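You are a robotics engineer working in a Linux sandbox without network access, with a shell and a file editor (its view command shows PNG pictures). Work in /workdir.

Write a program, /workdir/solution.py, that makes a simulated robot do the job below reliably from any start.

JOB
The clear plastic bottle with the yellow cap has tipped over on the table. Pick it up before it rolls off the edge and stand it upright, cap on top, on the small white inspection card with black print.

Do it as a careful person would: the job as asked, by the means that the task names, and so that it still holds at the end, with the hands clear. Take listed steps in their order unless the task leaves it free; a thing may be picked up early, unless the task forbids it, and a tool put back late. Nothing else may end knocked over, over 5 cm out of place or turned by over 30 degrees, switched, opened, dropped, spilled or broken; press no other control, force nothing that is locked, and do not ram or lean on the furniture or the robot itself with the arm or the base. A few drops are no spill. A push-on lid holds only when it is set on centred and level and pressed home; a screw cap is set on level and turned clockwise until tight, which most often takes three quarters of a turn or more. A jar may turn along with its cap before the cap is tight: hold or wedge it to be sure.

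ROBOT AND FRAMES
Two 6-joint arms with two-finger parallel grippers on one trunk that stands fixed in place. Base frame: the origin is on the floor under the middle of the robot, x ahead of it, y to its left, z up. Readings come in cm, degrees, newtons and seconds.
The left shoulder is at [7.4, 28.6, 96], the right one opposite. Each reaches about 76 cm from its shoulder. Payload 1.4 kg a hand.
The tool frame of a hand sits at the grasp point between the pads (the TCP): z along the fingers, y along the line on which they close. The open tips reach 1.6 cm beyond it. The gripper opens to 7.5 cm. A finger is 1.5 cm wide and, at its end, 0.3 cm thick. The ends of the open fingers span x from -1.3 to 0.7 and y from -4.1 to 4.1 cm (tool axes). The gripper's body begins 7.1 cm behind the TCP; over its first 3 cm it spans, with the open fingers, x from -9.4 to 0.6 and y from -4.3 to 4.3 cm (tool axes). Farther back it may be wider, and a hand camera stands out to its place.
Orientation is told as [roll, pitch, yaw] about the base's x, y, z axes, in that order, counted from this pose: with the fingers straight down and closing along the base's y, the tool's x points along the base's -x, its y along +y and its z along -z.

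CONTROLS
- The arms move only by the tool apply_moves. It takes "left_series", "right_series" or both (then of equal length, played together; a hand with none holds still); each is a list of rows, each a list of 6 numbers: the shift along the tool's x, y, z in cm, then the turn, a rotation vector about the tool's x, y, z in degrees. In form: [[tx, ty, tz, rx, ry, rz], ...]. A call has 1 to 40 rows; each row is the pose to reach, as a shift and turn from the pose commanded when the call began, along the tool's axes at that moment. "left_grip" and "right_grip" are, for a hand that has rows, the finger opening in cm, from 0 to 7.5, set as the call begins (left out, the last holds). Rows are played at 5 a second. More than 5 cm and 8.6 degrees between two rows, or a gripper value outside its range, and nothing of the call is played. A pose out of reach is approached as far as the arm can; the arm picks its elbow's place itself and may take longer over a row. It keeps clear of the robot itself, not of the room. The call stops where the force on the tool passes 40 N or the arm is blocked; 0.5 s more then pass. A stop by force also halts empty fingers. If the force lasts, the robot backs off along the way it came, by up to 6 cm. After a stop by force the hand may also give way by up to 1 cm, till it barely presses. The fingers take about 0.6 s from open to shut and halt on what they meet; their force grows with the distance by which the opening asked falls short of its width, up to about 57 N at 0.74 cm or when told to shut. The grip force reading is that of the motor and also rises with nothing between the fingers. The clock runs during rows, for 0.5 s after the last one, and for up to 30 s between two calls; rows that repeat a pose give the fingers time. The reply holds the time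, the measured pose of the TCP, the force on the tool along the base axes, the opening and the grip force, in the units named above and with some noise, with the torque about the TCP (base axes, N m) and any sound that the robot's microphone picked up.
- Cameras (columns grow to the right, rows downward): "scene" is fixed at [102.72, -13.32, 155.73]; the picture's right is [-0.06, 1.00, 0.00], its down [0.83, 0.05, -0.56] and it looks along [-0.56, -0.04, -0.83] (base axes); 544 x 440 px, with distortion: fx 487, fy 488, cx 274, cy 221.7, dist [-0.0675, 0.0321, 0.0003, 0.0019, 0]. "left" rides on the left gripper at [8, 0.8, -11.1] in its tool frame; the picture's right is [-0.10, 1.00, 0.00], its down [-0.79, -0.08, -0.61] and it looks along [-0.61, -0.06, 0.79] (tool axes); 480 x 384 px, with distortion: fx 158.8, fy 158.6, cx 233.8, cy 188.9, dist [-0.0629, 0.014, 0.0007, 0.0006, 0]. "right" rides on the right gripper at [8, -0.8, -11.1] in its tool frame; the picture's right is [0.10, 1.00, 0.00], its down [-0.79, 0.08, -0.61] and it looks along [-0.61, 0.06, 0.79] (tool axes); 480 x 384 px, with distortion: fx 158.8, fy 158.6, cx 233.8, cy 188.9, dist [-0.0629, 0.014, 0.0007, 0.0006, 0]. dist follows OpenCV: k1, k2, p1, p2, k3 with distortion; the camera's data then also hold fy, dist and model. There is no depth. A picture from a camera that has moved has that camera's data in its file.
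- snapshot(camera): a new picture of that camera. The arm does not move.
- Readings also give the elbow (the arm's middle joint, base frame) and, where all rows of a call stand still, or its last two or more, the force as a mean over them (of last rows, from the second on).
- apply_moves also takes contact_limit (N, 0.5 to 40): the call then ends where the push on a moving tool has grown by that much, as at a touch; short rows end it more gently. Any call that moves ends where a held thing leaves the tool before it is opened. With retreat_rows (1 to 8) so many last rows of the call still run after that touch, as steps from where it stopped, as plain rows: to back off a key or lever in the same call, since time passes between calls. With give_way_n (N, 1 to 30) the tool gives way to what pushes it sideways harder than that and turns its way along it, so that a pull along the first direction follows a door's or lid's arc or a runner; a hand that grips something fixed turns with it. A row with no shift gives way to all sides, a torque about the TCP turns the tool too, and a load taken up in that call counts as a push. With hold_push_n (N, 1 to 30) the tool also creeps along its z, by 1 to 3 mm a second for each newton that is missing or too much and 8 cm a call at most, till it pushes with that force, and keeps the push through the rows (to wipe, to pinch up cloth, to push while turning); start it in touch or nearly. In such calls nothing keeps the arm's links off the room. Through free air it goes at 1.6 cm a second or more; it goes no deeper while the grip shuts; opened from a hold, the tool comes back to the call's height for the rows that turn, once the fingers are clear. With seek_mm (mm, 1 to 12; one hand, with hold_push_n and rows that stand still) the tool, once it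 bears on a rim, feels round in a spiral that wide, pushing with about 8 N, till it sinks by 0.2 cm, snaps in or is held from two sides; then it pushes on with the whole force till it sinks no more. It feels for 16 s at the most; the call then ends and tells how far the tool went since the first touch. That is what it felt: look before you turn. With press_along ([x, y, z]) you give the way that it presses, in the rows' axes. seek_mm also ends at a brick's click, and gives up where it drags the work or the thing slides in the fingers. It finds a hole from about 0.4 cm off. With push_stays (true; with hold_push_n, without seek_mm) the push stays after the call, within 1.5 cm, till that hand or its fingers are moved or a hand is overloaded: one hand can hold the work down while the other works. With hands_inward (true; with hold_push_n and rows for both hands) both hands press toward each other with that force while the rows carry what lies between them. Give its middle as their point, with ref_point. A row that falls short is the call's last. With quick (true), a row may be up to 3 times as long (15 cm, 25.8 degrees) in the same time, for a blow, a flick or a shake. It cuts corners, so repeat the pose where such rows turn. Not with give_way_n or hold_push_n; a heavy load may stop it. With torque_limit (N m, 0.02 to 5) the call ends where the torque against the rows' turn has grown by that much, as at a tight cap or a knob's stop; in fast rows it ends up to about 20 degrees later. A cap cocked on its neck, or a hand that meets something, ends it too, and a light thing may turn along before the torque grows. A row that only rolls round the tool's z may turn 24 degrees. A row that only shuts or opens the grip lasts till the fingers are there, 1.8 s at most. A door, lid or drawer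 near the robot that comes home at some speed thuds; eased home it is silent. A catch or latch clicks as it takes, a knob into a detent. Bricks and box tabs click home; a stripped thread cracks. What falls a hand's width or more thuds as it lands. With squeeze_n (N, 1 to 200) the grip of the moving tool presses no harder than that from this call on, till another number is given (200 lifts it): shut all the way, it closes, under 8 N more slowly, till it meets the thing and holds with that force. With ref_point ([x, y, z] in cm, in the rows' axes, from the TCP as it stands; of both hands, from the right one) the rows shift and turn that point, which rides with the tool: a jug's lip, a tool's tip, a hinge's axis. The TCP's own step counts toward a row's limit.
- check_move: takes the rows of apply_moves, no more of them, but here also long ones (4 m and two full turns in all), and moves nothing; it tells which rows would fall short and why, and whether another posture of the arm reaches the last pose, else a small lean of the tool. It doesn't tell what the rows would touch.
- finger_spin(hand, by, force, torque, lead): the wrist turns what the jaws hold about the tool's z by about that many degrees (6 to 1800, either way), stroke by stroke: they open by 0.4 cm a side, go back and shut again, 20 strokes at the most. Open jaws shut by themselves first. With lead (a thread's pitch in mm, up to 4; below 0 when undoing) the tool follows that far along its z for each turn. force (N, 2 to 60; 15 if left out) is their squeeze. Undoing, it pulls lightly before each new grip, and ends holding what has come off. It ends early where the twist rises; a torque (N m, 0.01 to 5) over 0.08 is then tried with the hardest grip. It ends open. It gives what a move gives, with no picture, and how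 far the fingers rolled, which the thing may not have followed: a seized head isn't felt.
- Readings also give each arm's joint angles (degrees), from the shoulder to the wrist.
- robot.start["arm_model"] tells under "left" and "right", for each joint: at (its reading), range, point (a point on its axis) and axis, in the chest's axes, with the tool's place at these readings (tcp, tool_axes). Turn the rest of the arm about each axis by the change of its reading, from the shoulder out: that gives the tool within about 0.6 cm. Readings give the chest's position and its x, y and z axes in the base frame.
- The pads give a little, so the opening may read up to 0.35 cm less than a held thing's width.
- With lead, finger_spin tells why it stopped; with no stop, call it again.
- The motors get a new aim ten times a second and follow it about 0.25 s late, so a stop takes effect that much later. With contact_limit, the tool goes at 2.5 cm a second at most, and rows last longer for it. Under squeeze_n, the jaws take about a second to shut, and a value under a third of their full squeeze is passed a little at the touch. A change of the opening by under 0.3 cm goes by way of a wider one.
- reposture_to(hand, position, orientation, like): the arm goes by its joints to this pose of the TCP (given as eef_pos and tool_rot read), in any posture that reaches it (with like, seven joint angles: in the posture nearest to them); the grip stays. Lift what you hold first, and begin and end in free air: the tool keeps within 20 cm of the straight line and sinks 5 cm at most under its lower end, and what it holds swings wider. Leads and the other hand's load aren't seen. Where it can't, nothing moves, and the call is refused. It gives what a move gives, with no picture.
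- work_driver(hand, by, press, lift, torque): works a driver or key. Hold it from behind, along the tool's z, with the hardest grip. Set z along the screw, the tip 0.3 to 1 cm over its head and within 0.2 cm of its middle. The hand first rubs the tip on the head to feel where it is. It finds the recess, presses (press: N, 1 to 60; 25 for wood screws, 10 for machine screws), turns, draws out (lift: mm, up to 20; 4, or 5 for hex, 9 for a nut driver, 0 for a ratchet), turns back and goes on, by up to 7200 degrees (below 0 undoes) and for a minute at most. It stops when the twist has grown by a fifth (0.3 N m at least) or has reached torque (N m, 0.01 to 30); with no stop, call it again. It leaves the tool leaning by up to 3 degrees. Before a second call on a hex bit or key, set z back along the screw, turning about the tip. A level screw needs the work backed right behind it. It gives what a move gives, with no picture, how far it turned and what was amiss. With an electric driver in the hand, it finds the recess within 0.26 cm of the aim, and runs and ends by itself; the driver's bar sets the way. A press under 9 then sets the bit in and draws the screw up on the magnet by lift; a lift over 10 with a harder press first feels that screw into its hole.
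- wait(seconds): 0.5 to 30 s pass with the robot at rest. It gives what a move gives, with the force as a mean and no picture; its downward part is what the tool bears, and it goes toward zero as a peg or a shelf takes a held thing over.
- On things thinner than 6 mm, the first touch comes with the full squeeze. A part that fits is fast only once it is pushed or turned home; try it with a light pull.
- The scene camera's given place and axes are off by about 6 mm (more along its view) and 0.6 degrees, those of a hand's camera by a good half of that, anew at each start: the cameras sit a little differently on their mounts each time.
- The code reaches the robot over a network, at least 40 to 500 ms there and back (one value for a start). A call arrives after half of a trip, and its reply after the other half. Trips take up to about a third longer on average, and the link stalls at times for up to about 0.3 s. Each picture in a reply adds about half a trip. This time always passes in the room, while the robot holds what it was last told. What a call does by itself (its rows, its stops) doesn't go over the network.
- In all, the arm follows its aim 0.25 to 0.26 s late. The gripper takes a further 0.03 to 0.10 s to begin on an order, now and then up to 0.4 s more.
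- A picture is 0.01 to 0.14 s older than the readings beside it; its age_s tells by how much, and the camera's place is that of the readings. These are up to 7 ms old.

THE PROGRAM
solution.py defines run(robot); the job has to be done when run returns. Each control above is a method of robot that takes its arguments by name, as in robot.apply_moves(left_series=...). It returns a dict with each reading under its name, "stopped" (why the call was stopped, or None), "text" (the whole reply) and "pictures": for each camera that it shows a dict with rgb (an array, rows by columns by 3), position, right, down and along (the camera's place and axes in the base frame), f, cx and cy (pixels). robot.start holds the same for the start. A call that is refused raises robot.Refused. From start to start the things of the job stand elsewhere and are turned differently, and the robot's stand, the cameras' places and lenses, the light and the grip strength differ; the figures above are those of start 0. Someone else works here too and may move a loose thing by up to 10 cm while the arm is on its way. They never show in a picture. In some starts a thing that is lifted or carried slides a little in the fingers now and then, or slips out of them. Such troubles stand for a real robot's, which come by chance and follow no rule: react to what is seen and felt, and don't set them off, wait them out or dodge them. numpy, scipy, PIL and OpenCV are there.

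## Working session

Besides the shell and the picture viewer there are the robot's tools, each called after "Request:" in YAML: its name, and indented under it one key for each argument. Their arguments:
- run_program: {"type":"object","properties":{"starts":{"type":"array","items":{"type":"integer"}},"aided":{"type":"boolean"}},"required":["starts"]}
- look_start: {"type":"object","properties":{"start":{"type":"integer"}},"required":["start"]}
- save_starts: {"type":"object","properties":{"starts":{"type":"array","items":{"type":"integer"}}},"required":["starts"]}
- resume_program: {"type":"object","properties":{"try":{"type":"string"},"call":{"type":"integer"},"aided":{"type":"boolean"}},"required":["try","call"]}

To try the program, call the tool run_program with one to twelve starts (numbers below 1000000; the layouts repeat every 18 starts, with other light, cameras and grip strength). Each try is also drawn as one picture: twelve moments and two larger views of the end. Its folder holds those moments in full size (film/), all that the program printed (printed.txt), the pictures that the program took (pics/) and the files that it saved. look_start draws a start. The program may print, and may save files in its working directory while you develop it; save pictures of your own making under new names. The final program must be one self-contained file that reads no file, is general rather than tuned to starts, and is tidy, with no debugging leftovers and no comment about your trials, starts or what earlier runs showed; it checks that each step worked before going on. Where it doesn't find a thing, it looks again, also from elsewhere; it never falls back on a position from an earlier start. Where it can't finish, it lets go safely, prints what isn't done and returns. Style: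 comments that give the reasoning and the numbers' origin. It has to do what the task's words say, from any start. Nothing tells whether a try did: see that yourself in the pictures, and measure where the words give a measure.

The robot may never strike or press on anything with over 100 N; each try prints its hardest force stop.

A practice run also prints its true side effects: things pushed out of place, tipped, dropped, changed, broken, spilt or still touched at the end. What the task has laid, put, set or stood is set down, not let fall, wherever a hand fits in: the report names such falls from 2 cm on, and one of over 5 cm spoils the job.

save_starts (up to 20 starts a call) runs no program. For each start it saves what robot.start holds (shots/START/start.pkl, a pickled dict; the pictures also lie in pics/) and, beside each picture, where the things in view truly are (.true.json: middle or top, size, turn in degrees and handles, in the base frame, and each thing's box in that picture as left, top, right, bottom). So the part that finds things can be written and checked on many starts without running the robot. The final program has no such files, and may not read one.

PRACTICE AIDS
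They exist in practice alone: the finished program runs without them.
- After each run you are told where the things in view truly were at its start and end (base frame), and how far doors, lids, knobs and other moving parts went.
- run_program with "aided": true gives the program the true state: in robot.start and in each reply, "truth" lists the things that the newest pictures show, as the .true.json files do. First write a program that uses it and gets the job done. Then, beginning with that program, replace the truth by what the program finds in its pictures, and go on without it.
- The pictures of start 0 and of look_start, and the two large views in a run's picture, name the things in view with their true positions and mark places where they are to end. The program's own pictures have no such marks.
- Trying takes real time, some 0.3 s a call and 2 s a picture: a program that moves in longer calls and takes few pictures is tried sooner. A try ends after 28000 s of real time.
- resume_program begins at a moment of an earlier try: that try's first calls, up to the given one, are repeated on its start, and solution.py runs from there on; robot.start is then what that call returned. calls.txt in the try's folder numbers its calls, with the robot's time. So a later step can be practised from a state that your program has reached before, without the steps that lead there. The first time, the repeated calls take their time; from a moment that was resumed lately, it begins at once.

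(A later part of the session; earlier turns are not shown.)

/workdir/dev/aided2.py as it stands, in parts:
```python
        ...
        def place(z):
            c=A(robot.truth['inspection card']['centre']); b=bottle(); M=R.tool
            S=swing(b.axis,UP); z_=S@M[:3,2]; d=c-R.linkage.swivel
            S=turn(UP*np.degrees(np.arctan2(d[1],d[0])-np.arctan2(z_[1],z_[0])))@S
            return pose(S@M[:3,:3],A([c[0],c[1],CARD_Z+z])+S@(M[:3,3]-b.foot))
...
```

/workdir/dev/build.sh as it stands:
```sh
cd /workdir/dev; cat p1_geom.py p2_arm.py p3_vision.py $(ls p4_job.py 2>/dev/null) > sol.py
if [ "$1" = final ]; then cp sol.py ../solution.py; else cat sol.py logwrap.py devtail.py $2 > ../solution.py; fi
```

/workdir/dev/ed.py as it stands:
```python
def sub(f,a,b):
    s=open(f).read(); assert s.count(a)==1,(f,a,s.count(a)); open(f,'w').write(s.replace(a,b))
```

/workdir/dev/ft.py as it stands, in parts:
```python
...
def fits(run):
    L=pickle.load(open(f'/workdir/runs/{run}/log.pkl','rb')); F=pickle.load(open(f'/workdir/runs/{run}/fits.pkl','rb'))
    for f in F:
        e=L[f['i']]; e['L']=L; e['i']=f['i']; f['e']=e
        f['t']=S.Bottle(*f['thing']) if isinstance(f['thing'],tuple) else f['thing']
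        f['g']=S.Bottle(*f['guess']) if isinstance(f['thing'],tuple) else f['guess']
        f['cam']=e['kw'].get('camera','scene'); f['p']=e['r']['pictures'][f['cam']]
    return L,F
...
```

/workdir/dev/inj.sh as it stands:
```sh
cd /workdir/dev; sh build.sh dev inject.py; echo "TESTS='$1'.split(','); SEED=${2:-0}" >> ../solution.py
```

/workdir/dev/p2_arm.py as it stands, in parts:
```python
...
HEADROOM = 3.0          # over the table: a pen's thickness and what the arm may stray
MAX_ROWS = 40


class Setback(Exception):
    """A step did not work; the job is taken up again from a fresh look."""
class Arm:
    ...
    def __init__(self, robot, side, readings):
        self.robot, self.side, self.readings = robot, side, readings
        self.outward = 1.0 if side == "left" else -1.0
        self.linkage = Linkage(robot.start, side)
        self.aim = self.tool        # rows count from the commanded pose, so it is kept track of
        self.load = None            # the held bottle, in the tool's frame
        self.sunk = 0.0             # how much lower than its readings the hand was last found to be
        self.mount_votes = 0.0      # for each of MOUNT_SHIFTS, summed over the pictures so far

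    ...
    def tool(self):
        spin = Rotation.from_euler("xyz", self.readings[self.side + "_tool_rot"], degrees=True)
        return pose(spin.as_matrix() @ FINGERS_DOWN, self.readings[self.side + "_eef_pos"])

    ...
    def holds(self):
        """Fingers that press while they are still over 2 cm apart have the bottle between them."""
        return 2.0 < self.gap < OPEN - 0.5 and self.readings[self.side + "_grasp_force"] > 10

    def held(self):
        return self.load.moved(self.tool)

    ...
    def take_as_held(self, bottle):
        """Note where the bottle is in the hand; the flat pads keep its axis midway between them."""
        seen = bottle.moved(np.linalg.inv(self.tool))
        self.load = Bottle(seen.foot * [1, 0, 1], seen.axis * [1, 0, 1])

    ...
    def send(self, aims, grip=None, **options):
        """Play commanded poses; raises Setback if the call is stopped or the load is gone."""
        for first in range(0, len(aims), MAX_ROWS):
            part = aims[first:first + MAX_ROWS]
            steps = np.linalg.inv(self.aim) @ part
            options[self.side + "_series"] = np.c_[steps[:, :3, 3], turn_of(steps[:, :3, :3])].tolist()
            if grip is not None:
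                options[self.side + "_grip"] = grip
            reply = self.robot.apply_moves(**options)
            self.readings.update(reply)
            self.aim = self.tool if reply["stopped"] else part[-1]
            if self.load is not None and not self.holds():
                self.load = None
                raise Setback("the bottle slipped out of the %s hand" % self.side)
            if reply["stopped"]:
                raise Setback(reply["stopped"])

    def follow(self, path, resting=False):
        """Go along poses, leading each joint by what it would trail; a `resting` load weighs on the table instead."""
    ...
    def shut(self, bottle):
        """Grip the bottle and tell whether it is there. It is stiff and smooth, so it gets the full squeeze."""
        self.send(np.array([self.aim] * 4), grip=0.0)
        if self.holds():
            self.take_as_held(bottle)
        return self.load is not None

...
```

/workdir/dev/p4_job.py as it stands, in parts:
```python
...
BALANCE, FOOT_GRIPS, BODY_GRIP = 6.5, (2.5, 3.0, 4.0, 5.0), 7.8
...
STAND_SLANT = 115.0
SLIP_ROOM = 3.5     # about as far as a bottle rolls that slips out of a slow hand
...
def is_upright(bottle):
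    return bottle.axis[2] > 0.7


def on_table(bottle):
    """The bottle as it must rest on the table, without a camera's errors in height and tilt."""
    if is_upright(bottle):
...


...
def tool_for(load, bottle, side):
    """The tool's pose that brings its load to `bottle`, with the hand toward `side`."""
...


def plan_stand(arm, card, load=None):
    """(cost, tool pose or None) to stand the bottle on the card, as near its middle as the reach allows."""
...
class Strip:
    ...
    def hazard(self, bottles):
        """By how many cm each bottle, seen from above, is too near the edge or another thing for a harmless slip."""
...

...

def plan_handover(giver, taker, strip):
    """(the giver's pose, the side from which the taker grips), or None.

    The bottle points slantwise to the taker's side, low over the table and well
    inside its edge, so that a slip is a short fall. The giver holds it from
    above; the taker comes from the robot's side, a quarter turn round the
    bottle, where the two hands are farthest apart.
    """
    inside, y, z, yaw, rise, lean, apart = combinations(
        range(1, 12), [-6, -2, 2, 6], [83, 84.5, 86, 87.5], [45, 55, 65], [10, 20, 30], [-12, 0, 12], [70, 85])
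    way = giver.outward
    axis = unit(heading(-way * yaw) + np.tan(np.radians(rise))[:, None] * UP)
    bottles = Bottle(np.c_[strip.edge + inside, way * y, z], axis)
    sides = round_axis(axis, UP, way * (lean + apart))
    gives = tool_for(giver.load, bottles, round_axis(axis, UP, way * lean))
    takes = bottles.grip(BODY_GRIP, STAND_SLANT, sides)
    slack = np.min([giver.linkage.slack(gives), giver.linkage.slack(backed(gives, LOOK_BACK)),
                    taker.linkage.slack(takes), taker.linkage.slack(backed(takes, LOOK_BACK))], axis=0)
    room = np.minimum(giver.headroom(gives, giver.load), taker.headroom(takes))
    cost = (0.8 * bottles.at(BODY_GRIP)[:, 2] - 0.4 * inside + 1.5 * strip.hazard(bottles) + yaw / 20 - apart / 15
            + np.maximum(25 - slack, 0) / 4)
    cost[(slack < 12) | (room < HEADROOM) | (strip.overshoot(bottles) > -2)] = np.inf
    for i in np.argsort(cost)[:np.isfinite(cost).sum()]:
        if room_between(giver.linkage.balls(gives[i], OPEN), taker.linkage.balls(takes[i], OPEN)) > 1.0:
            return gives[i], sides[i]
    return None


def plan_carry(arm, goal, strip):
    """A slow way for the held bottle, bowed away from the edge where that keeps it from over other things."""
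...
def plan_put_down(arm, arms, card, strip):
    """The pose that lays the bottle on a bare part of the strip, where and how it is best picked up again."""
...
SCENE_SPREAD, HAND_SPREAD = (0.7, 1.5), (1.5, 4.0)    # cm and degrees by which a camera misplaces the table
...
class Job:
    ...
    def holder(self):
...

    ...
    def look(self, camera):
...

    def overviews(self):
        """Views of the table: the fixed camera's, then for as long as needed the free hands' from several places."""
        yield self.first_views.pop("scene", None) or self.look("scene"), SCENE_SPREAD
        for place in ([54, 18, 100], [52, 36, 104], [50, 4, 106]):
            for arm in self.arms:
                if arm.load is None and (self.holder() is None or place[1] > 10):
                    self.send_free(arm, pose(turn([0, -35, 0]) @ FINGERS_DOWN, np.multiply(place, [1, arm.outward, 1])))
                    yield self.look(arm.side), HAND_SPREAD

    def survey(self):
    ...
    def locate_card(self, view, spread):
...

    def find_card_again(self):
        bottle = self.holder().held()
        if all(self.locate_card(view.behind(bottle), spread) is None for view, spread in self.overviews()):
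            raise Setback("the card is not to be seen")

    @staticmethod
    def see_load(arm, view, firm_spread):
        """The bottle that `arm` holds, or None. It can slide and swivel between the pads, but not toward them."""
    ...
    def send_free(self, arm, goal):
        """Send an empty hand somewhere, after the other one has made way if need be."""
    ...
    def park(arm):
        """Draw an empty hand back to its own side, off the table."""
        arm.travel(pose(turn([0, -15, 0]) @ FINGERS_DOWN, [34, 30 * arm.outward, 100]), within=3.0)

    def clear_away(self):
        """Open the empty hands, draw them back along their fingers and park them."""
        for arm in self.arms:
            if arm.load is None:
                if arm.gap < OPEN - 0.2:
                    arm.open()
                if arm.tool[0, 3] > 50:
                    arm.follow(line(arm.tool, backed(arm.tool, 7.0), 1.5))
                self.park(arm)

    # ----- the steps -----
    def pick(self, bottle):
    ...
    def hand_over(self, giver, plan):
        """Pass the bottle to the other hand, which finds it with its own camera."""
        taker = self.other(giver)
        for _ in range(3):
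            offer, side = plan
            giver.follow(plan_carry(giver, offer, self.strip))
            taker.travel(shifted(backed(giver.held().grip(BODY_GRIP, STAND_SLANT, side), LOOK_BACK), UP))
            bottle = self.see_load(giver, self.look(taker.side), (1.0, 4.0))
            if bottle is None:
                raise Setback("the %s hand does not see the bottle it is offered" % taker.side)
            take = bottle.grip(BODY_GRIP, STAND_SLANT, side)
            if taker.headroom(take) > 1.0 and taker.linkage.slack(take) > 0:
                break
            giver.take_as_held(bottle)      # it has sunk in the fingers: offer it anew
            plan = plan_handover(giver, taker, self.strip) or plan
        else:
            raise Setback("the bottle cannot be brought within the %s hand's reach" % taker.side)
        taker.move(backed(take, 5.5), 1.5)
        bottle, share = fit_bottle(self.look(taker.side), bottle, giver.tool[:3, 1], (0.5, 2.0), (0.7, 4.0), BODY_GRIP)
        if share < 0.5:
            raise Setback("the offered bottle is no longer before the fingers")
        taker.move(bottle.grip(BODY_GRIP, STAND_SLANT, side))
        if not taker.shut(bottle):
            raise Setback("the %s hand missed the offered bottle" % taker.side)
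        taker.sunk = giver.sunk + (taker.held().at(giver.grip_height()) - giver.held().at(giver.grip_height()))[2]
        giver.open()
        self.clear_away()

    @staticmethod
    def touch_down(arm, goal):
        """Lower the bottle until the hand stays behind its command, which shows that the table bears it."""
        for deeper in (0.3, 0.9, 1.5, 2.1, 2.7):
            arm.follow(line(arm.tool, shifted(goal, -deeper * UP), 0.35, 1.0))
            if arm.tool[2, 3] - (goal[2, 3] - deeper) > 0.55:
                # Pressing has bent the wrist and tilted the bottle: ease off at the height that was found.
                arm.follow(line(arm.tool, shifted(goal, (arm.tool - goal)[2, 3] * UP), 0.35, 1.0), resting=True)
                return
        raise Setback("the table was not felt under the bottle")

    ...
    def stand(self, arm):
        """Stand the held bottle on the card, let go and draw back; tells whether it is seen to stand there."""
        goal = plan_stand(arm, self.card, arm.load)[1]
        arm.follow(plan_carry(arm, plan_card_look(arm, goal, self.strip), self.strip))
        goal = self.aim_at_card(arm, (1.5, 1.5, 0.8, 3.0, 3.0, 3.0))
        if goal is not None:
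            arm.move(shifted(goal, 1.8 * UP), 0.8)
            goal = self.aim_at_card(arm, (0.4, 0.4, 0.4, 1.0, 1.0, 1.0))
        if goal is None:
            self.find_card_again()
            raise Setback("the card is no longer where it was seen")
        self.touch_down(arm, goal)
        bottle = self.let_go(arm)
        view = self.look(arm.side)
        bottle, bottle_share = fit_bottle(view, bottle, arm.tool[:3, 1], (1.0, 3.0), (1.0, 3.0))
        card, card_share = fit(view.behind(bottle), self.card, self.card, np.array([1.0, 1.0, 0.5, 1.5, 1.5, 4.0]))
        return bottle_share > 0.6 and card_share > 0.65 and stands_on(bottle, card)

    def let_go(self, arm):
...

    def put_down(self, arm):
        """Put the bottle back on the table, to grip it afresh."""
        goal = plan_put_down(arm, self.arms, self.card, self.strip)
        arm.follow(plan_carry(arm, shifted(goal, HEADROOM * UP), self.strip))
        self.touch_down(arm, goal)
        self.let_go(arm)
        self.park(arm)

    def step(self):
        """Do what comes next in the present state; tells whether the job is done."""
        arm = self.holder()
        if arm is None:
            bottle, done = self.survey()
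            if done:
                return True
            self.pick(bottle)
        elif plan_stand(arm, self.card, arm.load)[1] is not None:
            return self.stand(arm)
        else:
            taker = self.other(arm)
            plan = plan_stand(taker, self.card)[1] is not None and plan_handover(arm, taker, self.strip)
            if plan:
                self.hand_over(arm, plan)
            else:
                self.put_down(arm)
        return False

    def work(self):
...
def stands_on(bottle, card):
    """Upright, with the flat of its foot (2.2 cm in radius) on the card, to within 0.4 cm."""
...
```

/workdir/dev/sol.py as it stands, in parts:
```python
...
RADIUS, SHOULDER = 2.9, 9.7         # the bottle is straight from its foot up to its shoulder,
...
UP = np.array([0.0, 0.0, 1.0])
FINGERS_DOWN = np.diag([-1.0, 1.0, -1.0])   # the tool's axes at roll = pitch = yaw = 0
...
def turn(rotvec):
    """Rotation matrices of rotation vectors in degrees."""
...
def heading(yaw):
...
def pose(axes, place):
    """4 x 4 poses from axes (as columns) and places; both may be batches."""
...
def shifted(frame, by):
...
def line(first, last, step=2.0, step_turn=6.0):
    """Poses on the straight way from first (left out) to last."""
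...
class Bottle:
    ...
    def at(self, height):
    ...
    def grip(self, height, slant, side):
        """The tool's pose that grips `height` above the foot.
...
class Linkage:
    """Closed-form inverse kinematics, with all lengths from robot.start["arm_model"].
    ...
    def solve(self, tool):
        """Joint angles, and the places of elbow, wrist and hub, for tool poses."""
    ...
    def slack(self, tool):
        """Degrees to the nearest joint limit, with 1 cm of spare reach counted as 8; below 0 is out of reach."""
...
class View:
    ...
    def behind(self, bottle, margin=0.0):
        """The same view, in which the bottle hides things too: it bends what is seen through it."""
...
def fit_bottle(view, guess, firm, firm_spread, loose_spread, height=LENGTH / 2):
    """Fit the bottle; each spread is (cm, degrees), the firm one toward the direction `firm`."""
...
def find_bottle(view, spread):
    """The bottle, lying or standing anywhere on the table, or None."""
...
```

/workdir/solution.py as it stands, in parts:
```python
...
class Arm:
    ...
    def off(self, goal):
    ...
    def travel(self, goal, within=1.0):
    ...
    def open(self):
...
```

```bash
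cd /workdir/dev; python - <<'EOF'
from ed import sub
sub('p2_arm.py','''MAX_ROWS = 40
''','''# Rows to a call; few with a load, so that a slide is felt before the bottle's foot is dragged far.
ROWS_EMPTY, ROWS_LOADED = 40, 6
''')
sub('p2_arm.py','''        self.sunk = 0.0  ''','''        self.loose = False          # whether it has slid so far that it has to be gripped afresh
        self.sunk = 0.0  ''')
sub('p2_arm.py','''        """Play commanded poses; raises Setback if the call is stopped or the load is gone."""
        for first in range(0, len(aims), MAX_ROWS):
            part = aims[first:first + MAX_ROWS]
''','''        """Play commanded poses; raises Setback if the call is stopped or the load slips."""
        rows = ROWS_EMPTY if self.load is None else ROWS_LOADED
        for part in np.array_split(aims, np.ceil(len(aims) / rows)):
''')
sub('p2_arm.py','''            if self.load is not None and not self.holds():
                self.load = None
                raise Setback("the bottle slipped out of the %s hand" % self.side)
            if reply["stopped"]:
                raise Setback(reply["stopped"])
''','''            if self.load is not None:
                self.feel_load()
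            if reply["stopped"]:
                raise Setback(reply["stopped"])

    def feel_load(self):
        if not self.holds():
            self.load = None
            raise Setback("the bottle slipped out of the %s hand" % self.side)
        # The pads give 0.35 cm at most; fingers that have closed further are off the straight part.
        if self.gap < 2 * RADIUS - 0.55 and not self.loose:
            self.loose = True
            raise Setback("the bottle has slid in the %s hand" % self.side)
''')
sub('p2_arm.py','''        self.send(np.array([self.aim] * 4), grip=0.0)
''','''        self.send(np.array([self.aim] * 4), grip=0.0)
        self.loose = False
''')
sub('p4_job.py','''def plan_handover(giver, taker, strip):''','''def plan_handover(giver, taker, strip, discord=0.0):''')
sub('p4_job.py','''    bottle, where the two hands are farthest apart.
''','''    bottle, where the two hands are farthest apart. `discord` leads from a place
    by the giver's readings to the same place by the taker's.
''')
sub('p4_job.py','''    takes = bottles.grip(BODY_GRIP, STAND_SLANT, sides)
''','''    takes = shifted(bottles.grip(BODY_GRIP, STAND_SLANT, sides), discord)
''')
sub('p4_job.py','''            giver.take_as_held(bottle)      # it has sunk in the fingers: offer it anew
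            plan = plan_handover(giver, taker, self.strip) or plan
''','''            giver.take_as_held(bottle)      # it is lower or farther than was thought: offer it anew
            plan = plan_handover(giver, taker, self.strip, bottle.at(BODY_GRIP) - giver.held().at(BODY_GRIP)) or plan
''')
sub('p4_job.py','''                if arm.load is None and (self.holder() is None or place[1] > 10):
                    self.send_free(arm, pose(turn([0, -35, 0]) @ FINGERS_DOWN, np.multiply(place, [1, arm.outward, 1])))
                    yield self.look(arm.side), HAND_SPREAD
''','''                self.send_free(arm, pose(turn([0, -35, 0]) @ FINGERS_DOWN, np.multiply(place, [1, arm.outward, 1])))
                yield self.look(arm.side), HAND_SPREAD
''')
sub('p4_job.py','''then for as long as needed the free hands' from several places."""''','''then for as long as needed the hands' from several places."""''')
sub('p4_job.py','''    def find_card_again(self):
        bottle = self.holder().held()
        if all(self.locate_card(view.behind(bottle), spread) is None for view, spread in self.overviews()):
            raise Setback("the card is not to be seen")
''','''    def find_card_again(self, arm):
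        """Look for the card past the held bottle; failing that, put the bottle down to get a clear view."""
        for camera, spread in ((arm.side, HAND_SPREAD), ("scene", SCENE_SPREAD)):
            if self.locate_card(self.look(camera).behind(arm.held()), spread) is not None:
                return
        self.put_down(arm)

    def still_stands(self, bottle):
        """A last look with the hands clear; only a sight of the bottle elsewhere counts against the close look."""
        view = self.look("scene")
        seen, share = fit_bottle(view, on_table(bottle), heading(0.0), (2.0, SCENE_SPREAD[1]), (2.0, SCENE_SPREAD[1]))
        if share < 0.6:
            return find_bottle(view, SCENE_SPREAD) is None
        card = self.locate_card(view.behind(seen), SCENE_SPREAD)
        return card is None or stands_on(seen, card)
''')
sub('p4_job.py','''            self.find_card_again()
''','''            self.find_card_again(arm)
''')
sub('p4_job.py','''        return bottle_share > 0.6 and card_share > 0.65 and stands_on(bottle, card)
''','''        self.park(arm)
        return bottle_share > 0.6 and card_share > 0.65 and stands_on(bottle, card) and self.still_stands(bottle)
''')
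sub('p4_job.py','''    def put_down(self, arm):
        """Put the bottle back on the table, to grip it afresh."""
        goal = plan_put_down(arm, self.arms, self.card, self.strip)
        arm.follow(plan_carry(arm, shifted(goal, HEADROOM * UP), self.strip))
''','''    def put_down(self, arm, elsewhere=False):
        """Put the bottle back on the table, to grip it afresh: an upright one on its foot, right where it is."""
        if arm.loose:
            arm.take_as_held(self.see_load(arm, self.look(arm.side), (0.3, 1.5)) or arm.held())
        below = on_table(arm.held())
        if is_upright(below) and self.strip.hazard(below) < SLIP_ROOM and not elsewhere:
            goal = shifted(tool_for(arm.load, below, -arm.tool[:3, 2]), arm.sunk * UP)
        else:
            goal = plan_put_down(arm, self.arms, self.card, self.strip)
            arm.follow(plan_carry(arm, shifted(goal, HEADROOM * UP), self.strip))
''')
sub('p4_job.py','''        elif plan_stand(arm, self.card, arm.load)[1] is not None:
''','''        elif arm.loose:
            self.put_down(arm)
        elif plan_stand(arm, self.card, arm.load)[1] is not None:
''')
sub('p4_job.py','''            else:
                self.put_down(arm)
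        return False''','''            else:
                self.put_down(arm, elsewhere=True)
        return False''')
EOF
grep -n "sunk" p*.py
```

```text
p2_arm.py:30:        self.sunk = 0.0             # how much lower than its readings the hand was last found to be
p2_arm.py:116:        return lowest - TABLE_Z - max(self.sunk, 0)
p4_job.py:56:    slack, room = arm.linkage.slack(tools), arm.headroom(levelling(card) @ tools) + max(arm.sunk, 0)
p4_job.py:173:    middles = np.c_[strip.edge + x, y, np.full(len(x), TABLE_Z + RADIUS + arm.sunk)]
p4_job.py:179:    cost[(arm.linkage.slack(tools) < 5) | (arm.headroom(tools) < 0.1 + min(arm.sunk, 0))] = np.inf
p4_job.py:336:        arm.sunk, by = (bottle.at(grip[0]) - on_table(bottle).at(grip[0]))[2], bottle.foot - surveyed.foot
p4_job.py:337:        near = find_clutter(view, self.strip.edge + by[0], bottle, shifted(self.card, by), TABLE_Z + arm.sunk)
p4_job.py:375:        taker.sunk = giver.sunk + (taker.held().at(giver.grip_height()) - giver.held().at(giver.grip_height()))[2]
p4_job.py:442:            goal = shifted(tool_for(arm.load, below, -arm.tool[:3, 2]), arm.sunk * UP)
```

```bash
cd /workdir/dev; python - <<'EOF'
from ed import sub
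sub('p4_job.py','''        self.park(arm)
        return bottle_share''','''        self.clear_away()
        return bottle_share''')
sub('p4_job.py','''        arm.travel(pose(turn([0, -15, 0]) @ FINGERS_DOWN, [34, 30 * arm.outward, 100]), within=3.0)
''','''        goal = pose(turn([0, -15, 0]) @ FINGERS_DOWN, [34, 30 * arm.outward, 100])
        if arm.off(goal) > 1.0:
            arm.travel(goal, within=3.0)
''')
sub('p4_job.py','for deeper in (0.3, 0.9, 1.5, 2.1, 2.7):','for deeper in np.arange(0.3, 3.5, 0.6):')
EOF
sh inj.sh left,right,right 1; python -c "import ast;ast.parse(open('../solution.py').read())"
```

```text
(no output)
```

Request:
run_program:
  starts: [0,1,2,3,4,5,6,7,8,10,12,15]
  aided: true

```text
start 0: the program ran to its end; ended at 102 s after 63 calls; force stops 0; side effects: none; picture: runs/014_start0/film.png
truly, at the start (base frame, cm): cleaner bottle middle [72.8, -6.0, 78.8], turned -90.0 degrees; inspection card middle [63.9, -28.1, 76.1], turned 117.0 degrees; pen middle [61.5, -5.3, 76.4], turned -90.0 degrees
truly, at the end (base frame, cm): cleaner bottle middle [64.4, -28.0, 85.0], turned -164.0 degrees; inspection card middle [63.8, -28.1, 76.1], turned 117.0 degrees; bottle cap middle [64.4, -28.0, 93.2], turned -164.0 degrees; pen middle [61.5, -5.3, 76.4], turned -90.0 degrees
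TEST right 0.64
Setback: the bottle has slid in the right hand.
The bottle stands on the card.

start 1: the program ran to its end; ended at 121 s after 65 calls; force stops 0; side effects: none; picture: runs/014_start1/film.png
truly, at the start (base frame, cm): cleaner bottle middle [72.8, 19.4, 78.8], turned -90.0 degrees; inspection card middle [67.4, 1.0, 76.1], turned -148.0 degrees; pen middle [61.5, 20.2, 76.4], turned -90.0 degrees
truly, at the end (base frame, cm): cleaner bottle middle [68.8, 1.9, 85.0], turned -110.0 degrees; inspection card middle [68.6, 2.0, 76.1], turned -140.0 degrees; pen middle [61.5, 20.2, 76.4], turned -90.0 degrees
TEST right 0.5
Setback: the bottle has slid in the right hand.
The bottle stands on the card.

start 2: the program ran to its end; ended at 110 s after 61 calls; force stops 0; side effects: none; picture: runs/014_start2/film.png
truly, at the start (base frame, cm): cleaner bottle middle [72.8, -1.4, 78.8], turned -90.0 degrees; inspection card middle [73.9, -17.5, 76.1], turned -165.0 degrees; pen middle [61.5, -0.7, 76.4], turned -90.0 degrees
truly, at the end (base frame, cm): cleaner bottle middle [75.0, -17.7, 85.0], turned -151.0 degrees; inspection card middle [74.2, -17.5, 76.1], turned -165.0 degrees; bottle cap middle [75.0, -17.7, 93.2], turned -151.0 degrees
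TEST right 0.69
Setback: the bottle has slid in the right hand.
The bottle stands on the card.

start 3: the program ran to its end; ended at 99 s after 58 calls; force stops 0; side effects: none; picture: runs/014_start3/film.png
truly, at the start (base frame, cm): cleaner bottle middle [67.8, 18.5, 78.8], turned -90.0 degrees; inspection card middle [58.3, -15.7, 76.1], turned 118.0 degrees; pen middle [56.5, 19.3, 76.4], turned -90.0 degrees
truly, at the end (base frame, cm): cleaner bottle middle [58.0, -13.1, 85.0], turned -135.0 degrees; inspection card middle [58.0, -13.1, 76.1], turned 106.0 degrees; bottle cap middle [58.0, -13.1, 93.2], turned -135.0 degrees; pen middle [56.5, 19.3, 76.4], turned -90.0 degrees
TEST right 0.98
Setback: the bottle has slid in the right hand.
The bottle stands on the card.

start 4: the program ran to its end; ended at 107 s after 68 calls; force stops 0; side effects: cleaner bottle is still touched; cleaner bottle/cap is still touched; cleaner bottle was dropped, not set down; picture: runs/014_start4/film.png
truly, at the start (base frame, cm): cleaner bottle middle [72.8, 0.9, 78.8], turned -90.0 degrees; inspection card middle [71.7, -10.3, 76.1], turned 20.0 degrees; pen middle [61.5, 1.6, 76.4], turned -90.0 degrees
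truly, at the end (base frame, cm): cleaner bottle middle [70.0, -5.8, 86.6], turned -147.0 degrees; inspection card middle [71.7, -10.3, 76.1], turned 20.0 degrees; bottle cap middle [73.4, -13.0, 88.5], turned -147.0 degrees; pen middle [61.5, 1.6, 76.4], turned -90.0 degrees; foam sheet middle [96.0, -9.5, 76.4], its own corners [[82.6, 10.8, 76.4], [82.5, -29.9, 76.4], [109.5, -29.9, 76.2], [109.4, 10.9, 76.1]], 100% lying open; shoe box lid middle [99.2, 23.9, 81.9], turned -91.0 degrees; shoe box middle [99.4, 24.4, 89.3], turned -90.0 degrees; shoe box middle [99.2, 23.9, 80.4], turned -91.0 degrees; shoe box lid middle [99.4, 24.4, 90.9], turned -90.0 degrees; shoe box middle [99.2, 24.8, 98.3], turned -90.0 degrees; shoe box lid middle [99.2, 24.8, 99.8], turned -90.0 degrees
TEST left 0.62
Setback: the bottle slipped out of the left hand.
Setback: the left hand did not get where it was sent.
Setback: the left hand did not get where it was sent.
Setback: the left hand did not get where it was sent.
Setback: the left hand did not get where it was sent.
Setback: the left hand did not get where it was sent.
Setback: the left hand did not get where it was sent.
Setback: the left hand did not get where it was sent.
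The hands could not be cleared away: the left hand did not get where it was sent.
Not done: the bottle does not stand on the card.

start 5: the program ran to its end; ended at 86 s after 56 calls; force stops 0; side effects: none; picture: runs/014_start5/film.png
truly, at the start (base frame, cm): cleaner bottle middle [67.7, -6.3, 78.8], turned -90.0 degrees; inspection card middle [65.3, -25.1, 76.1], turned -110.0 degrees; pen middle [56.5, -5.6, 76.4], turned -90.0 degrees
truly, at the end (base frame, cm): cleaner bottle middle [65.5, -25.1, 85.0], turned -175.0 degrees; inspection card middle [65.1, -25.1, 76.1], turned -110.0 degrees; bottle cap middle [65.5, -25.1, 93.2], turned -175.0 degrees; pen middle [56.5, -5.6, 76.4], turned -90.0 degrees
TEST right 0.33
Setback: the bottle slipped out of the right hand.
The bottle stands on the card.

start 6: the program ran to its end; ended at 92 s after 57 calls; force stops 0; side effects: none; picture: runs/014_start6/film.png
truly, at the start (base frame, cm): cleaner bottle middle [67.7, -6.4, 78.8], turned -90.0 degrees; inspection card middle [61.1, -20.5, 76.1], turned 174.0 degrees; pen middle [56.5, -5.7, 76.4], turned -90.0 degrees
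truly, at the end (base frame, cm): cleaner bottle middle [61.2, -20.5, 85.0], turned -147.0 degrees; inspection card middle [60.8, -20.6, 76.1], turned 174.0 degrees; bottle cap middle [61.2, -20.5, 93.2], turned -147.0 degrees; pen middle [56.5, -5.7, 76.4], turned -90.0 degrees
TEST left 0.73
Setback: the bottle slipped out of the left hand.
The bottle stands on the card.

start 7: the program ran to its end; ended at 120 s after 72 calls; force stops 0; side effects: none; picture: runs/014_start7/film.png
truly, at the start (base frame, cm): cleaner bottle middle [72.8, 3.9, 78.8], turned -90.0 degrees; inspection card middle [73.0, -16.4, 76.1], turned 148.0 degrees; pen middle [61.5, 4.6, 76.4], turned -90.0 degrees
truly, at the end (base frame, cm): cleaner bottle middle [73.2, -16.5, 85.0], turned -179.0 degrees; inspection card middle [72.9, -16.5, 76.1], turned 148.0 degrees; bottle cap middle [73.2, -16.5, 93.2], turned -179.0 degrees; pen middle [61.5, 4.6, 76.4], turned -90.0 degrees
TEST right 0.78
Setback: the bottle slipped out of the left hand.
Setback: the bottle has slid in the right hand.
The bottle stands on the card.

start 8: the program ran to its end; ended at 95 s after 58 calls; force stops 0; side effects: none; picture: runs/014_start8/film.png
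truly, at the start (base frame, cm): cleaner bottle middle [72.8, 6.7, 78.8], turned -90.0 degrees; inspection card middle [64.0, -24.5, 76.1], turned -160.0 degrees
truly, at the end (base frame, cm): cleaner bottle middle [65.0, -25.1, 85.0], turned -137.0 degrees; inspection card middle [64.2, -24.5, 76.1], turned -160.0 degrees; bottle cap middle [65.0, -25.1, 93.2], turned -137.0 degrees; pen middle [61.5, 7.4, 76.4], turned -90.0 degrees
TEST left 0.62
Setback: the bottle slipped out of the left hand.
Setback: the card is no longer where it was seen.
The bottle stands on the card.

start 10: the program ran to its end; ended at 91 s after 56 calls; force stops 0; side effects: none; picture: runs/014_start10/film.png
truly, at the start (base frame, cm): cleaner bottle middle [72.7, 13.1, 78.8], turned -90.0 degrees; inspection card middle [63.2, -19.4, 76.1], turned 165.0 degrees; pen middle [61.5, 13.8, 76.4], turned -90.0 degrees
truly, at the end (base frame, cm): cleaner bottle middle [63.2, -19.6, 85.0], turned -164.0 degrees; inspection card middle [63.4, -19.4, 76.1], turned 165.0 degrees; bottle cap middle [63.2, -19.6, 93.2], turned -164.0 degrees; pen middle [61.5, 13.8, 76.4], turned -90.0 degrees
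TEST left 0.66
Setback: the bottle slipped out of the left hand.
The bottle stands on the card.

start 12: the program ran to its end; ended at 119 s after 66 calls; force stops 0; side effects: none; picture: runs/014_start12/film.png
truly, at the start (base frame, cm): cleaner bottle middle [72.7, -0.9, 78.9], turned -89.0 degrees; inspection card middle [72.9, -14.1, 76.1], turned -164.0 degrees; pen middle [61.5, -0.1, 76.4], turned -90.0 degrees
truly, at the end (base frame, cm): cleaner bottle middle [73.1, -14.3, 85.0], turned -91.0 degrees; inspection card middle [72.8, -14.1, 76.1], turned -164.0 degrees; bottle cap middle [73.1, -14.3, 93.2], turned -91.0 degrees
TEST right 0.36
Setback: the bottle has slid in the right hand.
The bottle stands on the card.

start 15: the program ran to its end; ended at 102 s after 64 calls; force stops 0; side effects: none; picture: runs/014_start15/film.png
truly, at the start (base frame, cm): cleaner bottle middle [72.8, 3.3, 78.8], turned -89.0 degrees; inspection card middle [69.6, -14.5, 76.1], turned -70.0 degrees; pen middle [61.5, 4.0, 76.4], turned -90.0 degrees
truly, at the end (base frame, cm): cleaner bottle middle [66.7, -16.2, 85.0], turned -123.0 degrees; inspection card middle [66.3, -16.2, 76.1], turned -78.0 degrees; bottle cap middle [66.7, -16.2, 93.2], turned -123.0 degrees
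TEST right 0.43
Setback: the bottle has slid in the right hand.
The bottle stands on the card.
```

```bash
cd /workdir/dev; python tl.py 014_start4 6 52; tail -5 ../runs/014_start4/calls.txt | cut -c1-300
```

```text
6 step/step/pick/shut l 11.6 4 [69.   1.  77.7] gap 5.64 ([72.8, 0.9, 78.8], -90.0, 90) [-2.8 -0.3  2.7]   
7 step/step/pick l 13.2 4 [68.8  1.1 80.2] gap 5.64 ([72.5, 1.0, 81.1], -90.0, 91) [-2.6 -0.3  2.7]   
8 step/step/hand_over l 15.4 6 [69.   0.7 82.6] gap 5.64 ([72.6, 0.0, 83.9], -98.0, 88) [-2.8 -0.3  2.7]   
9 step/step/hand_over l 17.2 5 [69.3  0.  84.3] gap 5.64 ([72.5, -1.7, 86.2], -109.0, 82) [-3.1 -0.5  2.6]   
10 step/step/hand_over l 19.1 5 [69.6 -0.7 85.6] gap 5.64 ([72.0, -3.3, 88.1], -120.0, 76) [-3.3 -0.7  2.6]   
11 step/step/hand_over l 21.0 3 [69.8 -0.8 86.2] gap 6.65 ([72.9, -4.1, 78.9], -126.0, 90) [ 6.  -1.1  6.1]   ['thud']
12 step/step/hand_over l 22.8 3 [69.9 -0.8 86.3] gap 0.01 ([72.9, -4.1, 78.9], -126.0, 90) [ 6.  -1.2  6. ]   
13 step/step/hand_over l 24.9 6 [70.1 -1.8 88.9] gap 0.01 ([72.9, -4.1, 78.9], -126.0, 90) [ 9.4 -0.7  4.9]   
14 clear_away/open l 26.5 2 [70.3 -1.8 89. ] gap 7.51 ([72.9, -4.1, 78.9], -126.0, 90) [ 9.6 -0.9  4.8]   
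15 clear_away l 28.4 5 [65.5  3.2 90. ] gap 7.51 ([72.9, -4.1, 78.9], -126.0, 90) [ 9.6 -0.8 11.8]   
16 clear_away/park/travel l 32.6 17 [ 33.9  29.9 100.4] gap 7.51 ([72.9, -4.1, 78.9], -126.0, 90) [-31.5 -34.2  31.2]   
17 clear_away/park/travel r 35.0 8 [ 34.  -29.9 100.2] gap 7.5 ([72.9, -4.1, 78.9], -126.0, 90) [-31.8  25.6  31.1]   
18 step/step/survey/survey/overviews/look snapshot ['scene']  
19 step/step/pick/send_free/travel l 40.4 16 [61.9  2.6 90.7] gap 7.51 ([72.9, -4.1, 78.9], -126.0, 90) [ 2.  -0.7 17.4]   
20 step/step/pick/look snapshot ['left']  
21 step/step/pick/move l 43.0 6 [63.9  2.4 82.1] gap 7.51 ([72.9, -4.1, 78.9], -126.0, 90) [-4.3 -0.2 10.7]   
22 step/step/pick/look snapshot ['left']  
23 step/step/pick/move l 45.9 7 [67.9  0.2 77.8] gap 7.51 ([72.9, -4.1, 78.9], -126.0, 90) [-4.9 -0.3  4.5]   
24 step/step/pick/shut l 47.8 4 [68.   0.1 77.9] gap 5.64 ([73.1, -4.1, 78.9], -127.0, 90) [-4.8 -0.2  4.6]   
25 step/step/pick l 49.6 5 [68.1 -0.  81. ] gap 5.64 ([73.0, -4.1, 81.9], -127.0, 90) [-4.6 -0.3  4.5]   
26 step/step/hand_over l 51.6 5 [69.3  0.1 82.4] gap 5.64 ([73.3, -4.9, 83.8], -132.0, 86) [-4.7 -0.8  4.4]   
27 step/step/hand_over l 53.4 5 [68.8 -0.  82.4] gap 5.64 ([71.7, -5.8, 84.3], -141.0, 81) [-4.8 -0.7  4.7]   
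28 step/step/hand_over l 55.3 5 [68.1 -0.3 84.8] gap 5.64 ([69.8, -6.7, 87.5], -147.0, 76) [-5.2 -0.8  4.9]   
29 step/step/hand_over/travel r 59.1 15 [ 64.  -12.4  88.2] gap 7.5 ([69.8, -6.7, 87.6], -147.0, 76) [-0.7  0.9  8. ]   
30 step/step/hand_over/look snapshot ['right']  
31 step/step/hand_over/move r 61.7 4 [67.1 -8.5 88.1] gap 7.5 ([69.8, -6.6, 87.6], -147.0, 76) [-0.8  0.1  3.3]   
32 step/step/hand_over/look snapshot ['right']  
33 step/step/hand_over/move r 64.5 6 [70.6 -4.4 87.2] gap 7.5 ([70.3, -6.1, 87.5], -146.0, 76) [-0.9 -0.2 -1.5]   
34 step/step/hand_over/shut r 66.4 4 [70.6 -4.3 87.2] gap 5.54 ([70.3, -6.1, 87.5], -146.0, 77) [-0.9 -0.2 -1.6]   
35 step/step/hand_over/open l 68.5 2 [68.2  0.2 84.6] gap 7.49 ([70.2, -6.0, 87.2], -146.0, 77) [-5.1 -0.6  4.8]   
36 step/step/hand_over/clear_away l 70.3 5 [64.7  5.5 87.8] gap 7.49 ([70.2, -6.0, 87.2], -146.0, 77) [-5.3 -0.8 11.6]   
37 step/step/hand_over/clear_away/park/travel l 74.4 16 [ 34.3  28.7 103.9] gap 7.49 ([70.1, -6.0, 87.1], -146.0, 77) [-31.4 -36.1  21.9]   
38 step/step/hand_over/clear_away/park/travel/move l 75.4 5 [ 34.5  27.9 106.4] gap 7.49 ([70.1, -6.0, 87.1], -146.0, 77) [-31.1 -36.2  22.7]   
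39 step/step/hand_over/clear_away/park/travel/move l 76.5 15 [ 34.5  27.9 106.4] gap 7.49 ([70.1, -6.0, 87.1], -146.0, 77) [-31.1 -36.2  22.7]   
40 step/step/hand_over/clear_away/park/travel/move l 77.5 15 [ 34.5  27.9 106.4] gap 7.49 ([70.1, -6.0, 87.1], -146.0, 77) [-31.1 -36.1  22.8]   
41 clear_away/park/travel l 78.6 6 [ 34.6  27.8 106.5] gap 7.49 ([70.1, -6.0, 87.0], -146.0, 77) [-31.  -36.1  22.9]   
42 clear_away/park/travel/move l 79.6 8 [ 34.6  27.8 106.5] gap 7.49 ([70.1, -6.0, 87.0], -146.0, 77) [-31.  -36.   22.9]   
43 clear_away/park/travel/move l 80.7 15 [ 34.6  27.7 106.5] gap 7.49 ([70.1, -5.9, 87.0], -146.0, 77) [-31.  -35.9  22.8]   
44 clear_away/park/travel/move l 81.8 15 [ 34.6  27.7 106.5] gap 7.49 ([70.1, -5.9, 87.0], -146.0, 77) [-31.  -35.8  22.8]   
45 clear_away/park/travel l 82.8 6 [ 34.6  27.7 106.5] gap 7.49 ([70.1, -5.9, 87.0], -146.0, 77) [-31.  -35.8  22.9]   
46 clear_away/park/travel/move l 83.9 8 [ 34.6  27.6 106.5] gap 7.49 ([70.1, -5.9, 87.0], -146.0, 77) [-30.8 -35.9  22.7]   
47 clear_away/park/travel/move l 84.9 15 [ 34.6  27.6 106.5] gap 7.49 ([70.1, -5.9, 86.9], -146.0, 77) [-30.9 -35.9  22.8]   
48 clear_away/park/travel/move l 86.0 15 [ 34.7  27.5 106.6] gap 7.49 ([70.1, -5.9, 86.9], -146.0, 77) [-30.7 -35.9  23. ]   
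49 clear_away/park/travel l 87.0 6 [ 34.7  27.5 106.6] gap 7.49 ([70.1, -5.9, 86.9], -146.0, 77) [-30.7 -35.9  23. ]   
50 clear_away/park/travel/move l 88.1 9 [ 34.7  27.4 106.7] gap 7.49 ([70.1, -5.9, 86.9], -146.0, 77) [-30.7 -35.7  23.1]   
51 clear_away/park/travel/move l 89.1 16 [ 34.8  27.3 106.6] gap 7.49 ([70.1, -5.9, 86.9], -146.0, 77) [-30.2 -35.9  23.1]   
52 clear_away/park/travel/move l 90.2 16 [ 34.8  27.3 106.6] gap 7.49 ([70.1, -5.9, 86.9], -146.0, 77) [-30.2 -35.9  23.1]   
64 102.8 s apply_moves
65 103.9 s apply_moves
66 105.0 s apply_moves
67 106.1 s apply_moves
68 107.2 s apply_moves
```

View /workdir/runs/014_start4/film.png

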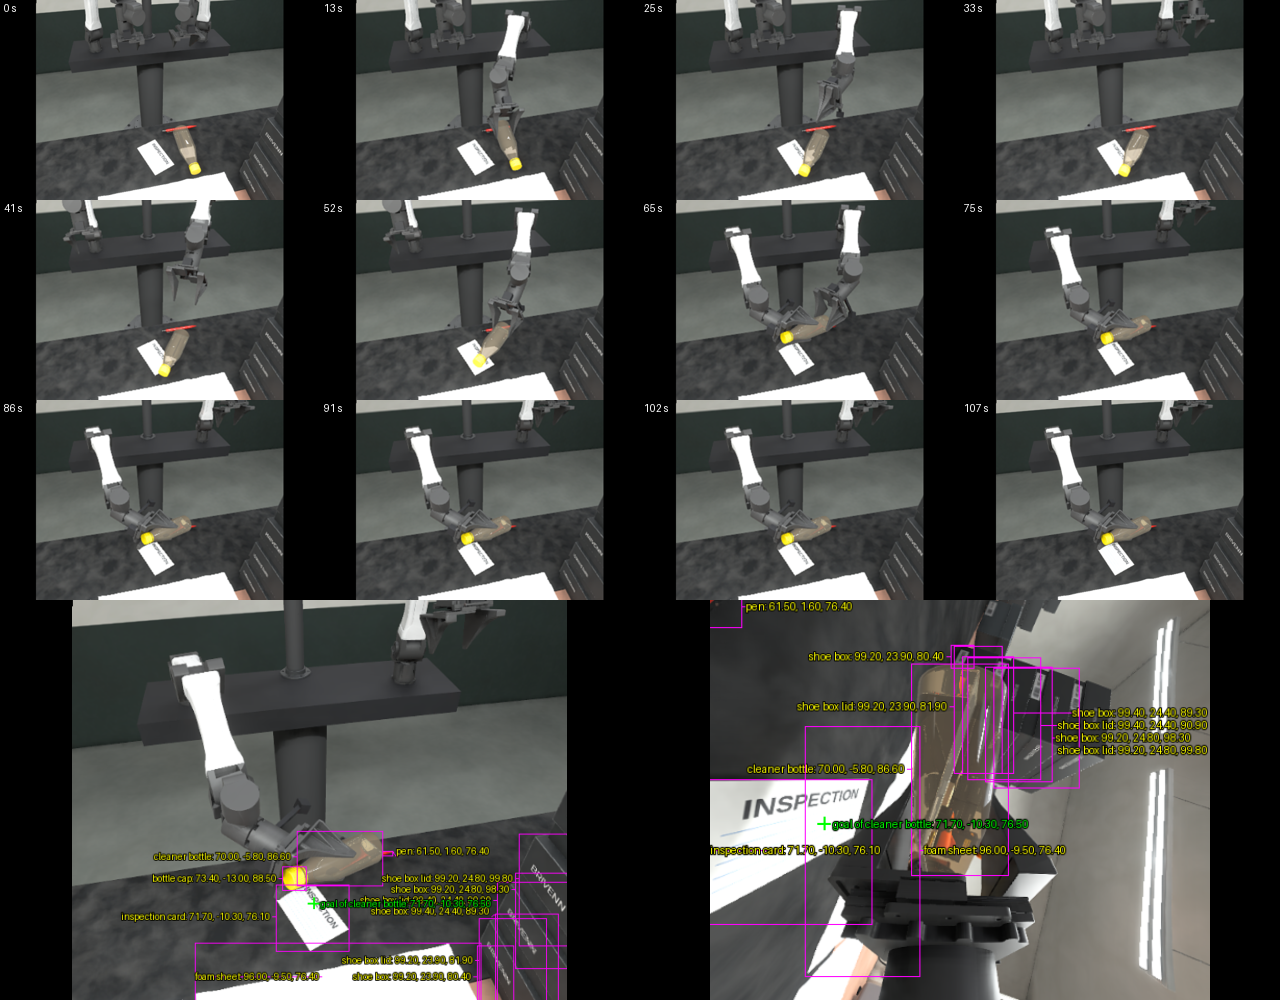

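```bash
cd /workdir/dev; cat jt.py; python - <<'EOF'
from ft import *
np.set_printoptions(precision=1,suppress=True,linewidth=190)
L,F=fits('014_start4'); K=S.Linkage(L[0]['r'],'left'); print(K.low,K.high)
for i in (15,16,35,36,37,38,39,41):
    e=L[i]; print(i,e['r']['left_joint angles'],e['r']['left_tool_rot'],K.solve(e['tool']['left'])[0]); 
print(L[37]['r']['text'][:700]); print(L[38]['r']['text'][:700])
goal=S.pose(S.turn([0,-15,0])@S.FINGERS_DOWN,[34,30,100])
for i in(15,36):
    P=S.line(L[i]['tool']['left'],goal,3,7.5); print(np.c_[K.solve(P)[0],K.slack(P)])
EOF
```

```text
import sys,pickle,numpy as np
import sol as S
np.set_printoptions(precision=2,suppress=True,linewidth=190)
L=pickle.load(open(f'/workdir/runs/{sys.argv[1]}/log.pkl','rb'))
a,b=int(sys.argv[2]),int(sys.argv[3])
lk={h:S.Linkage(L[0]['r'],h) for h in('left','right')}; aim=dict(L[0]['tool'])
for i,e in enumerate(L):
    if e['name']!='apply_moves': continue
    h='left' if 'left_series' in e['kw'] else 'right'; r=np.array(e['kw'][h+'_series'][-1])
    aim[h]=aim[h]@S.pose(S.turn(r[3:]),r[:3])
    ja=lk[h].solve(aim[h])[0]; jm=lk[h].solve(e['tool'][h])[0]
    if a<=i<=b: print(i,'/'.join(e['stack'][-4:-2]),h[0],'aim',aim[h][:3,3],'is',e['tool'][h][:3,3],'j',jm.round(1),'aim-j',ja-jm,'F',e['r'][h+'_contact_force'])
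    if e['r']['stopped']: aim[h]=e['tool'][h]
[-148.  -88.    2.  -88.    2. -118.] [173. 118. 175.  88. 178. 118.]
15 [18.0, 51.9, 0.0, 87.2, -40.3, 61.7, -11.3] [42.5, -79.5, -89.5] [ 18.1  51.9  87.3 -40.3  61.8 -11.3]
16 [0.2, -3.3, 0.0, 101.7, 65.8, 90.1, 0.5] [0.0, -15.8, 0.3] [  0.2  -3.4 101.9  65.7  90.2   0.5]
35 [19.3, 68.2, 0.0, 52.5, -2.8, 55.6, -28.8] [26.7, -64.4, -86.2] [ 19.3  68.2  52.5  -2.8  55.6 -28.8]
36 [15.4, 52.8, 0.0, 71.2, -0.5, 53.8, -30.5] [17.8, -62.1, -76.7] [ 15.5  52.8  71.2  -0.5  53.8 -30.5]
37 [3.8, 3.6, 0.0, 86.4, 79.2, 93.1, 4.6] [2.2, -11.0, 0.9] [ 3.8  3.6 86.5 79.1 93.1  4.6]
38 [5.5, 7.8, 0.0, 75.8, 87.7, 94.2, 7.0] [3.1, -9.2, 1.6] [ 5.5  7.8 75.9 87.6 94.2  7.1]
39 [5.5, 7.8, 0.0, 75.8, 87.7, 94.2, 7.0] [3.1, -9.2, 1.6] [ 5.5  7.8 75.9 87.6 94.2  7.1]
41 [5.7, 8.0, 0.0, 75.6, 87.7, 94.2, 7.2] [3.0, -9.2, 1.6] [ 5.6  8.  75.5 87.7 94.1  7.2]
time_s: 74.4
left_eef_pos: [34.33, 28.69, 103.91]
left_tool_rot: [2.2, -11.0, 0.9]
left_contact_force: [0.1, -0.2, -2.1]
left_wrist_torque: [-0.04, -0.03, -0.04]
left_finger_gap: 7.49
left_grasp_force: 0.0
left_joint angles: [3.8, 3.6, 0.0, 86.4, 79.2, 93.1, 4.6]
left_elbow: [9.77, 29.76, 122.1]
right_eef_pos: [70.49, -4.29, 86.9]
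right_tool_rot: [77.3, -8.5, -39.7]
right_contact_force: [-3.6, -1.4, 1.9]
right_wrist_torque: [-0.01, -0.09, 0.1]
right_finger_gap: 5.54
right_grasp_force: 59.1
right_joint angles: [10.7, 75.5, 0.0, 50.2, -20.1, 53.4, 71.8]
right_elbow: [32.89, -25.03, 102.63]
left joints allow a turn about the tool's z of: [130.0, -120.0]
chest position: [0.01, 0.01, 96.01]
chest
time_s: 75.4
left_eef_pos: [34.54, 27.93, 106.43]
left_tool_rot: [3.1, -9.2, 1.6]
left_contact_force: [-5.0, 0.9, -4.0]
left_wrist_torque: [-0.03, -0.04, -0.08]
left_finger_gap: 7.49
left_grasp_force: 0.1
left_joint angles: [5.5, 7.8, 0.0, 75.8, 87.7, 94.2, 7.0]
left_elbow: [11.56, 29.37, 122.21]
left hand out of reach, approached as far as the arm can: row 1 (row 1: joint 4 at its end (1 is at the shoulder); short by 0.7 cm and 1.0 degrees)
right_eef_pos: [70.49, -4.28, 86.88]
right_tool_rot: [77.3, -8.5, -39.7]
right_contact_force: [-3.9, -1.7, 0.7]
right_wrist_torque: [0.0, -0.14, 0.07]
right_finger_gap: 5.54
right_grasp_force: 58.8
right_joint angles: [10.7, 75.6, 0.0, 50.2, -20.1, 53.4,
[[ 17.7  44.8  94.5 -36.1  64.5 -10.8  51.9]
 [ 17.3  38.2 100.2 -30.9  67.1 -10.1  57.1]
 [ 16.8  32.  104.6 -24.8  69.6  -9.2  63.2]
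 [ 16.3  26.3 107.8 -18.   71.9  -8.3  67.2]
 [ 15.7  21.1 109.9 -10.6  74.1  -7.3  65.1]
 [ 14.9  16.4 111.2  -2.7  76.2  -6.2  63.8]
 [ 14.   12.3 111.6   5.3  78.1  -5.1  63.4]
 [ 13.    8.7 111.4  13.5  79.9  -4.1  63.6]
 [ 11.8   5.8 110.7  21.6  81.6  -3.1  64.3]
 [ 10.4   3.3 109.6  29.7  83.1  -2.1  58.3]
 [  8.8   1.4 108.2  37.5  84.5  -1.3  50.5]
 [  7.   -0.1 106.6  45.1  85.9  -0.7  42.9]
 [  5.   -1.2 105.   52.3  87.2  -0.2  35.7]
 [  2.6  -2.  103.3  59.2  88.6   0.   28.8]
 [  0.   -2.5 101.8  65.7  90.    0.   22.3]]
[[ 15.2  46.1  79.4   0.4  57.3 -28.1  55.3]
 [ 14.8  39.9  85.8   2.5  60.8 -25.7  58.8]
 [ 14.4  34.3  90.9   5.5  64.  -23.3  62. ]
 [ 13.9  29.1  95.    9.3  67.2 -20.9  65.2]
 [ 13.4  24.3  98.1  13.7  70.2 -18.4  68.2]
 [ 12.7  19.8 100.5  18.6  73.  -15.9  69.4]
 [ 11.9  15.7 102.2  24.   75.7 -13.5  64. ]
 [ 10.9  12.  103.2  29.7  78.2 -11.2  58.3]
 [  9.7   8.7 103.8  35.6  80.5  -8.9  52.4]
 [  8.4   5.8 103.9  41.7  82.7  -6.7  46.3]
 [  6.7   3.2 103.7  47.8  84.7  -4.7  40.2]
 [  4.8   1.  103.3  53.9  86.5  -2.9  34.1]
 [  2.6  -0.9 102.6  59.9  88.3  -1.3  28.1]
 [  0.   -2.5 101.8  65.7  90.    0.   22.3]]
```

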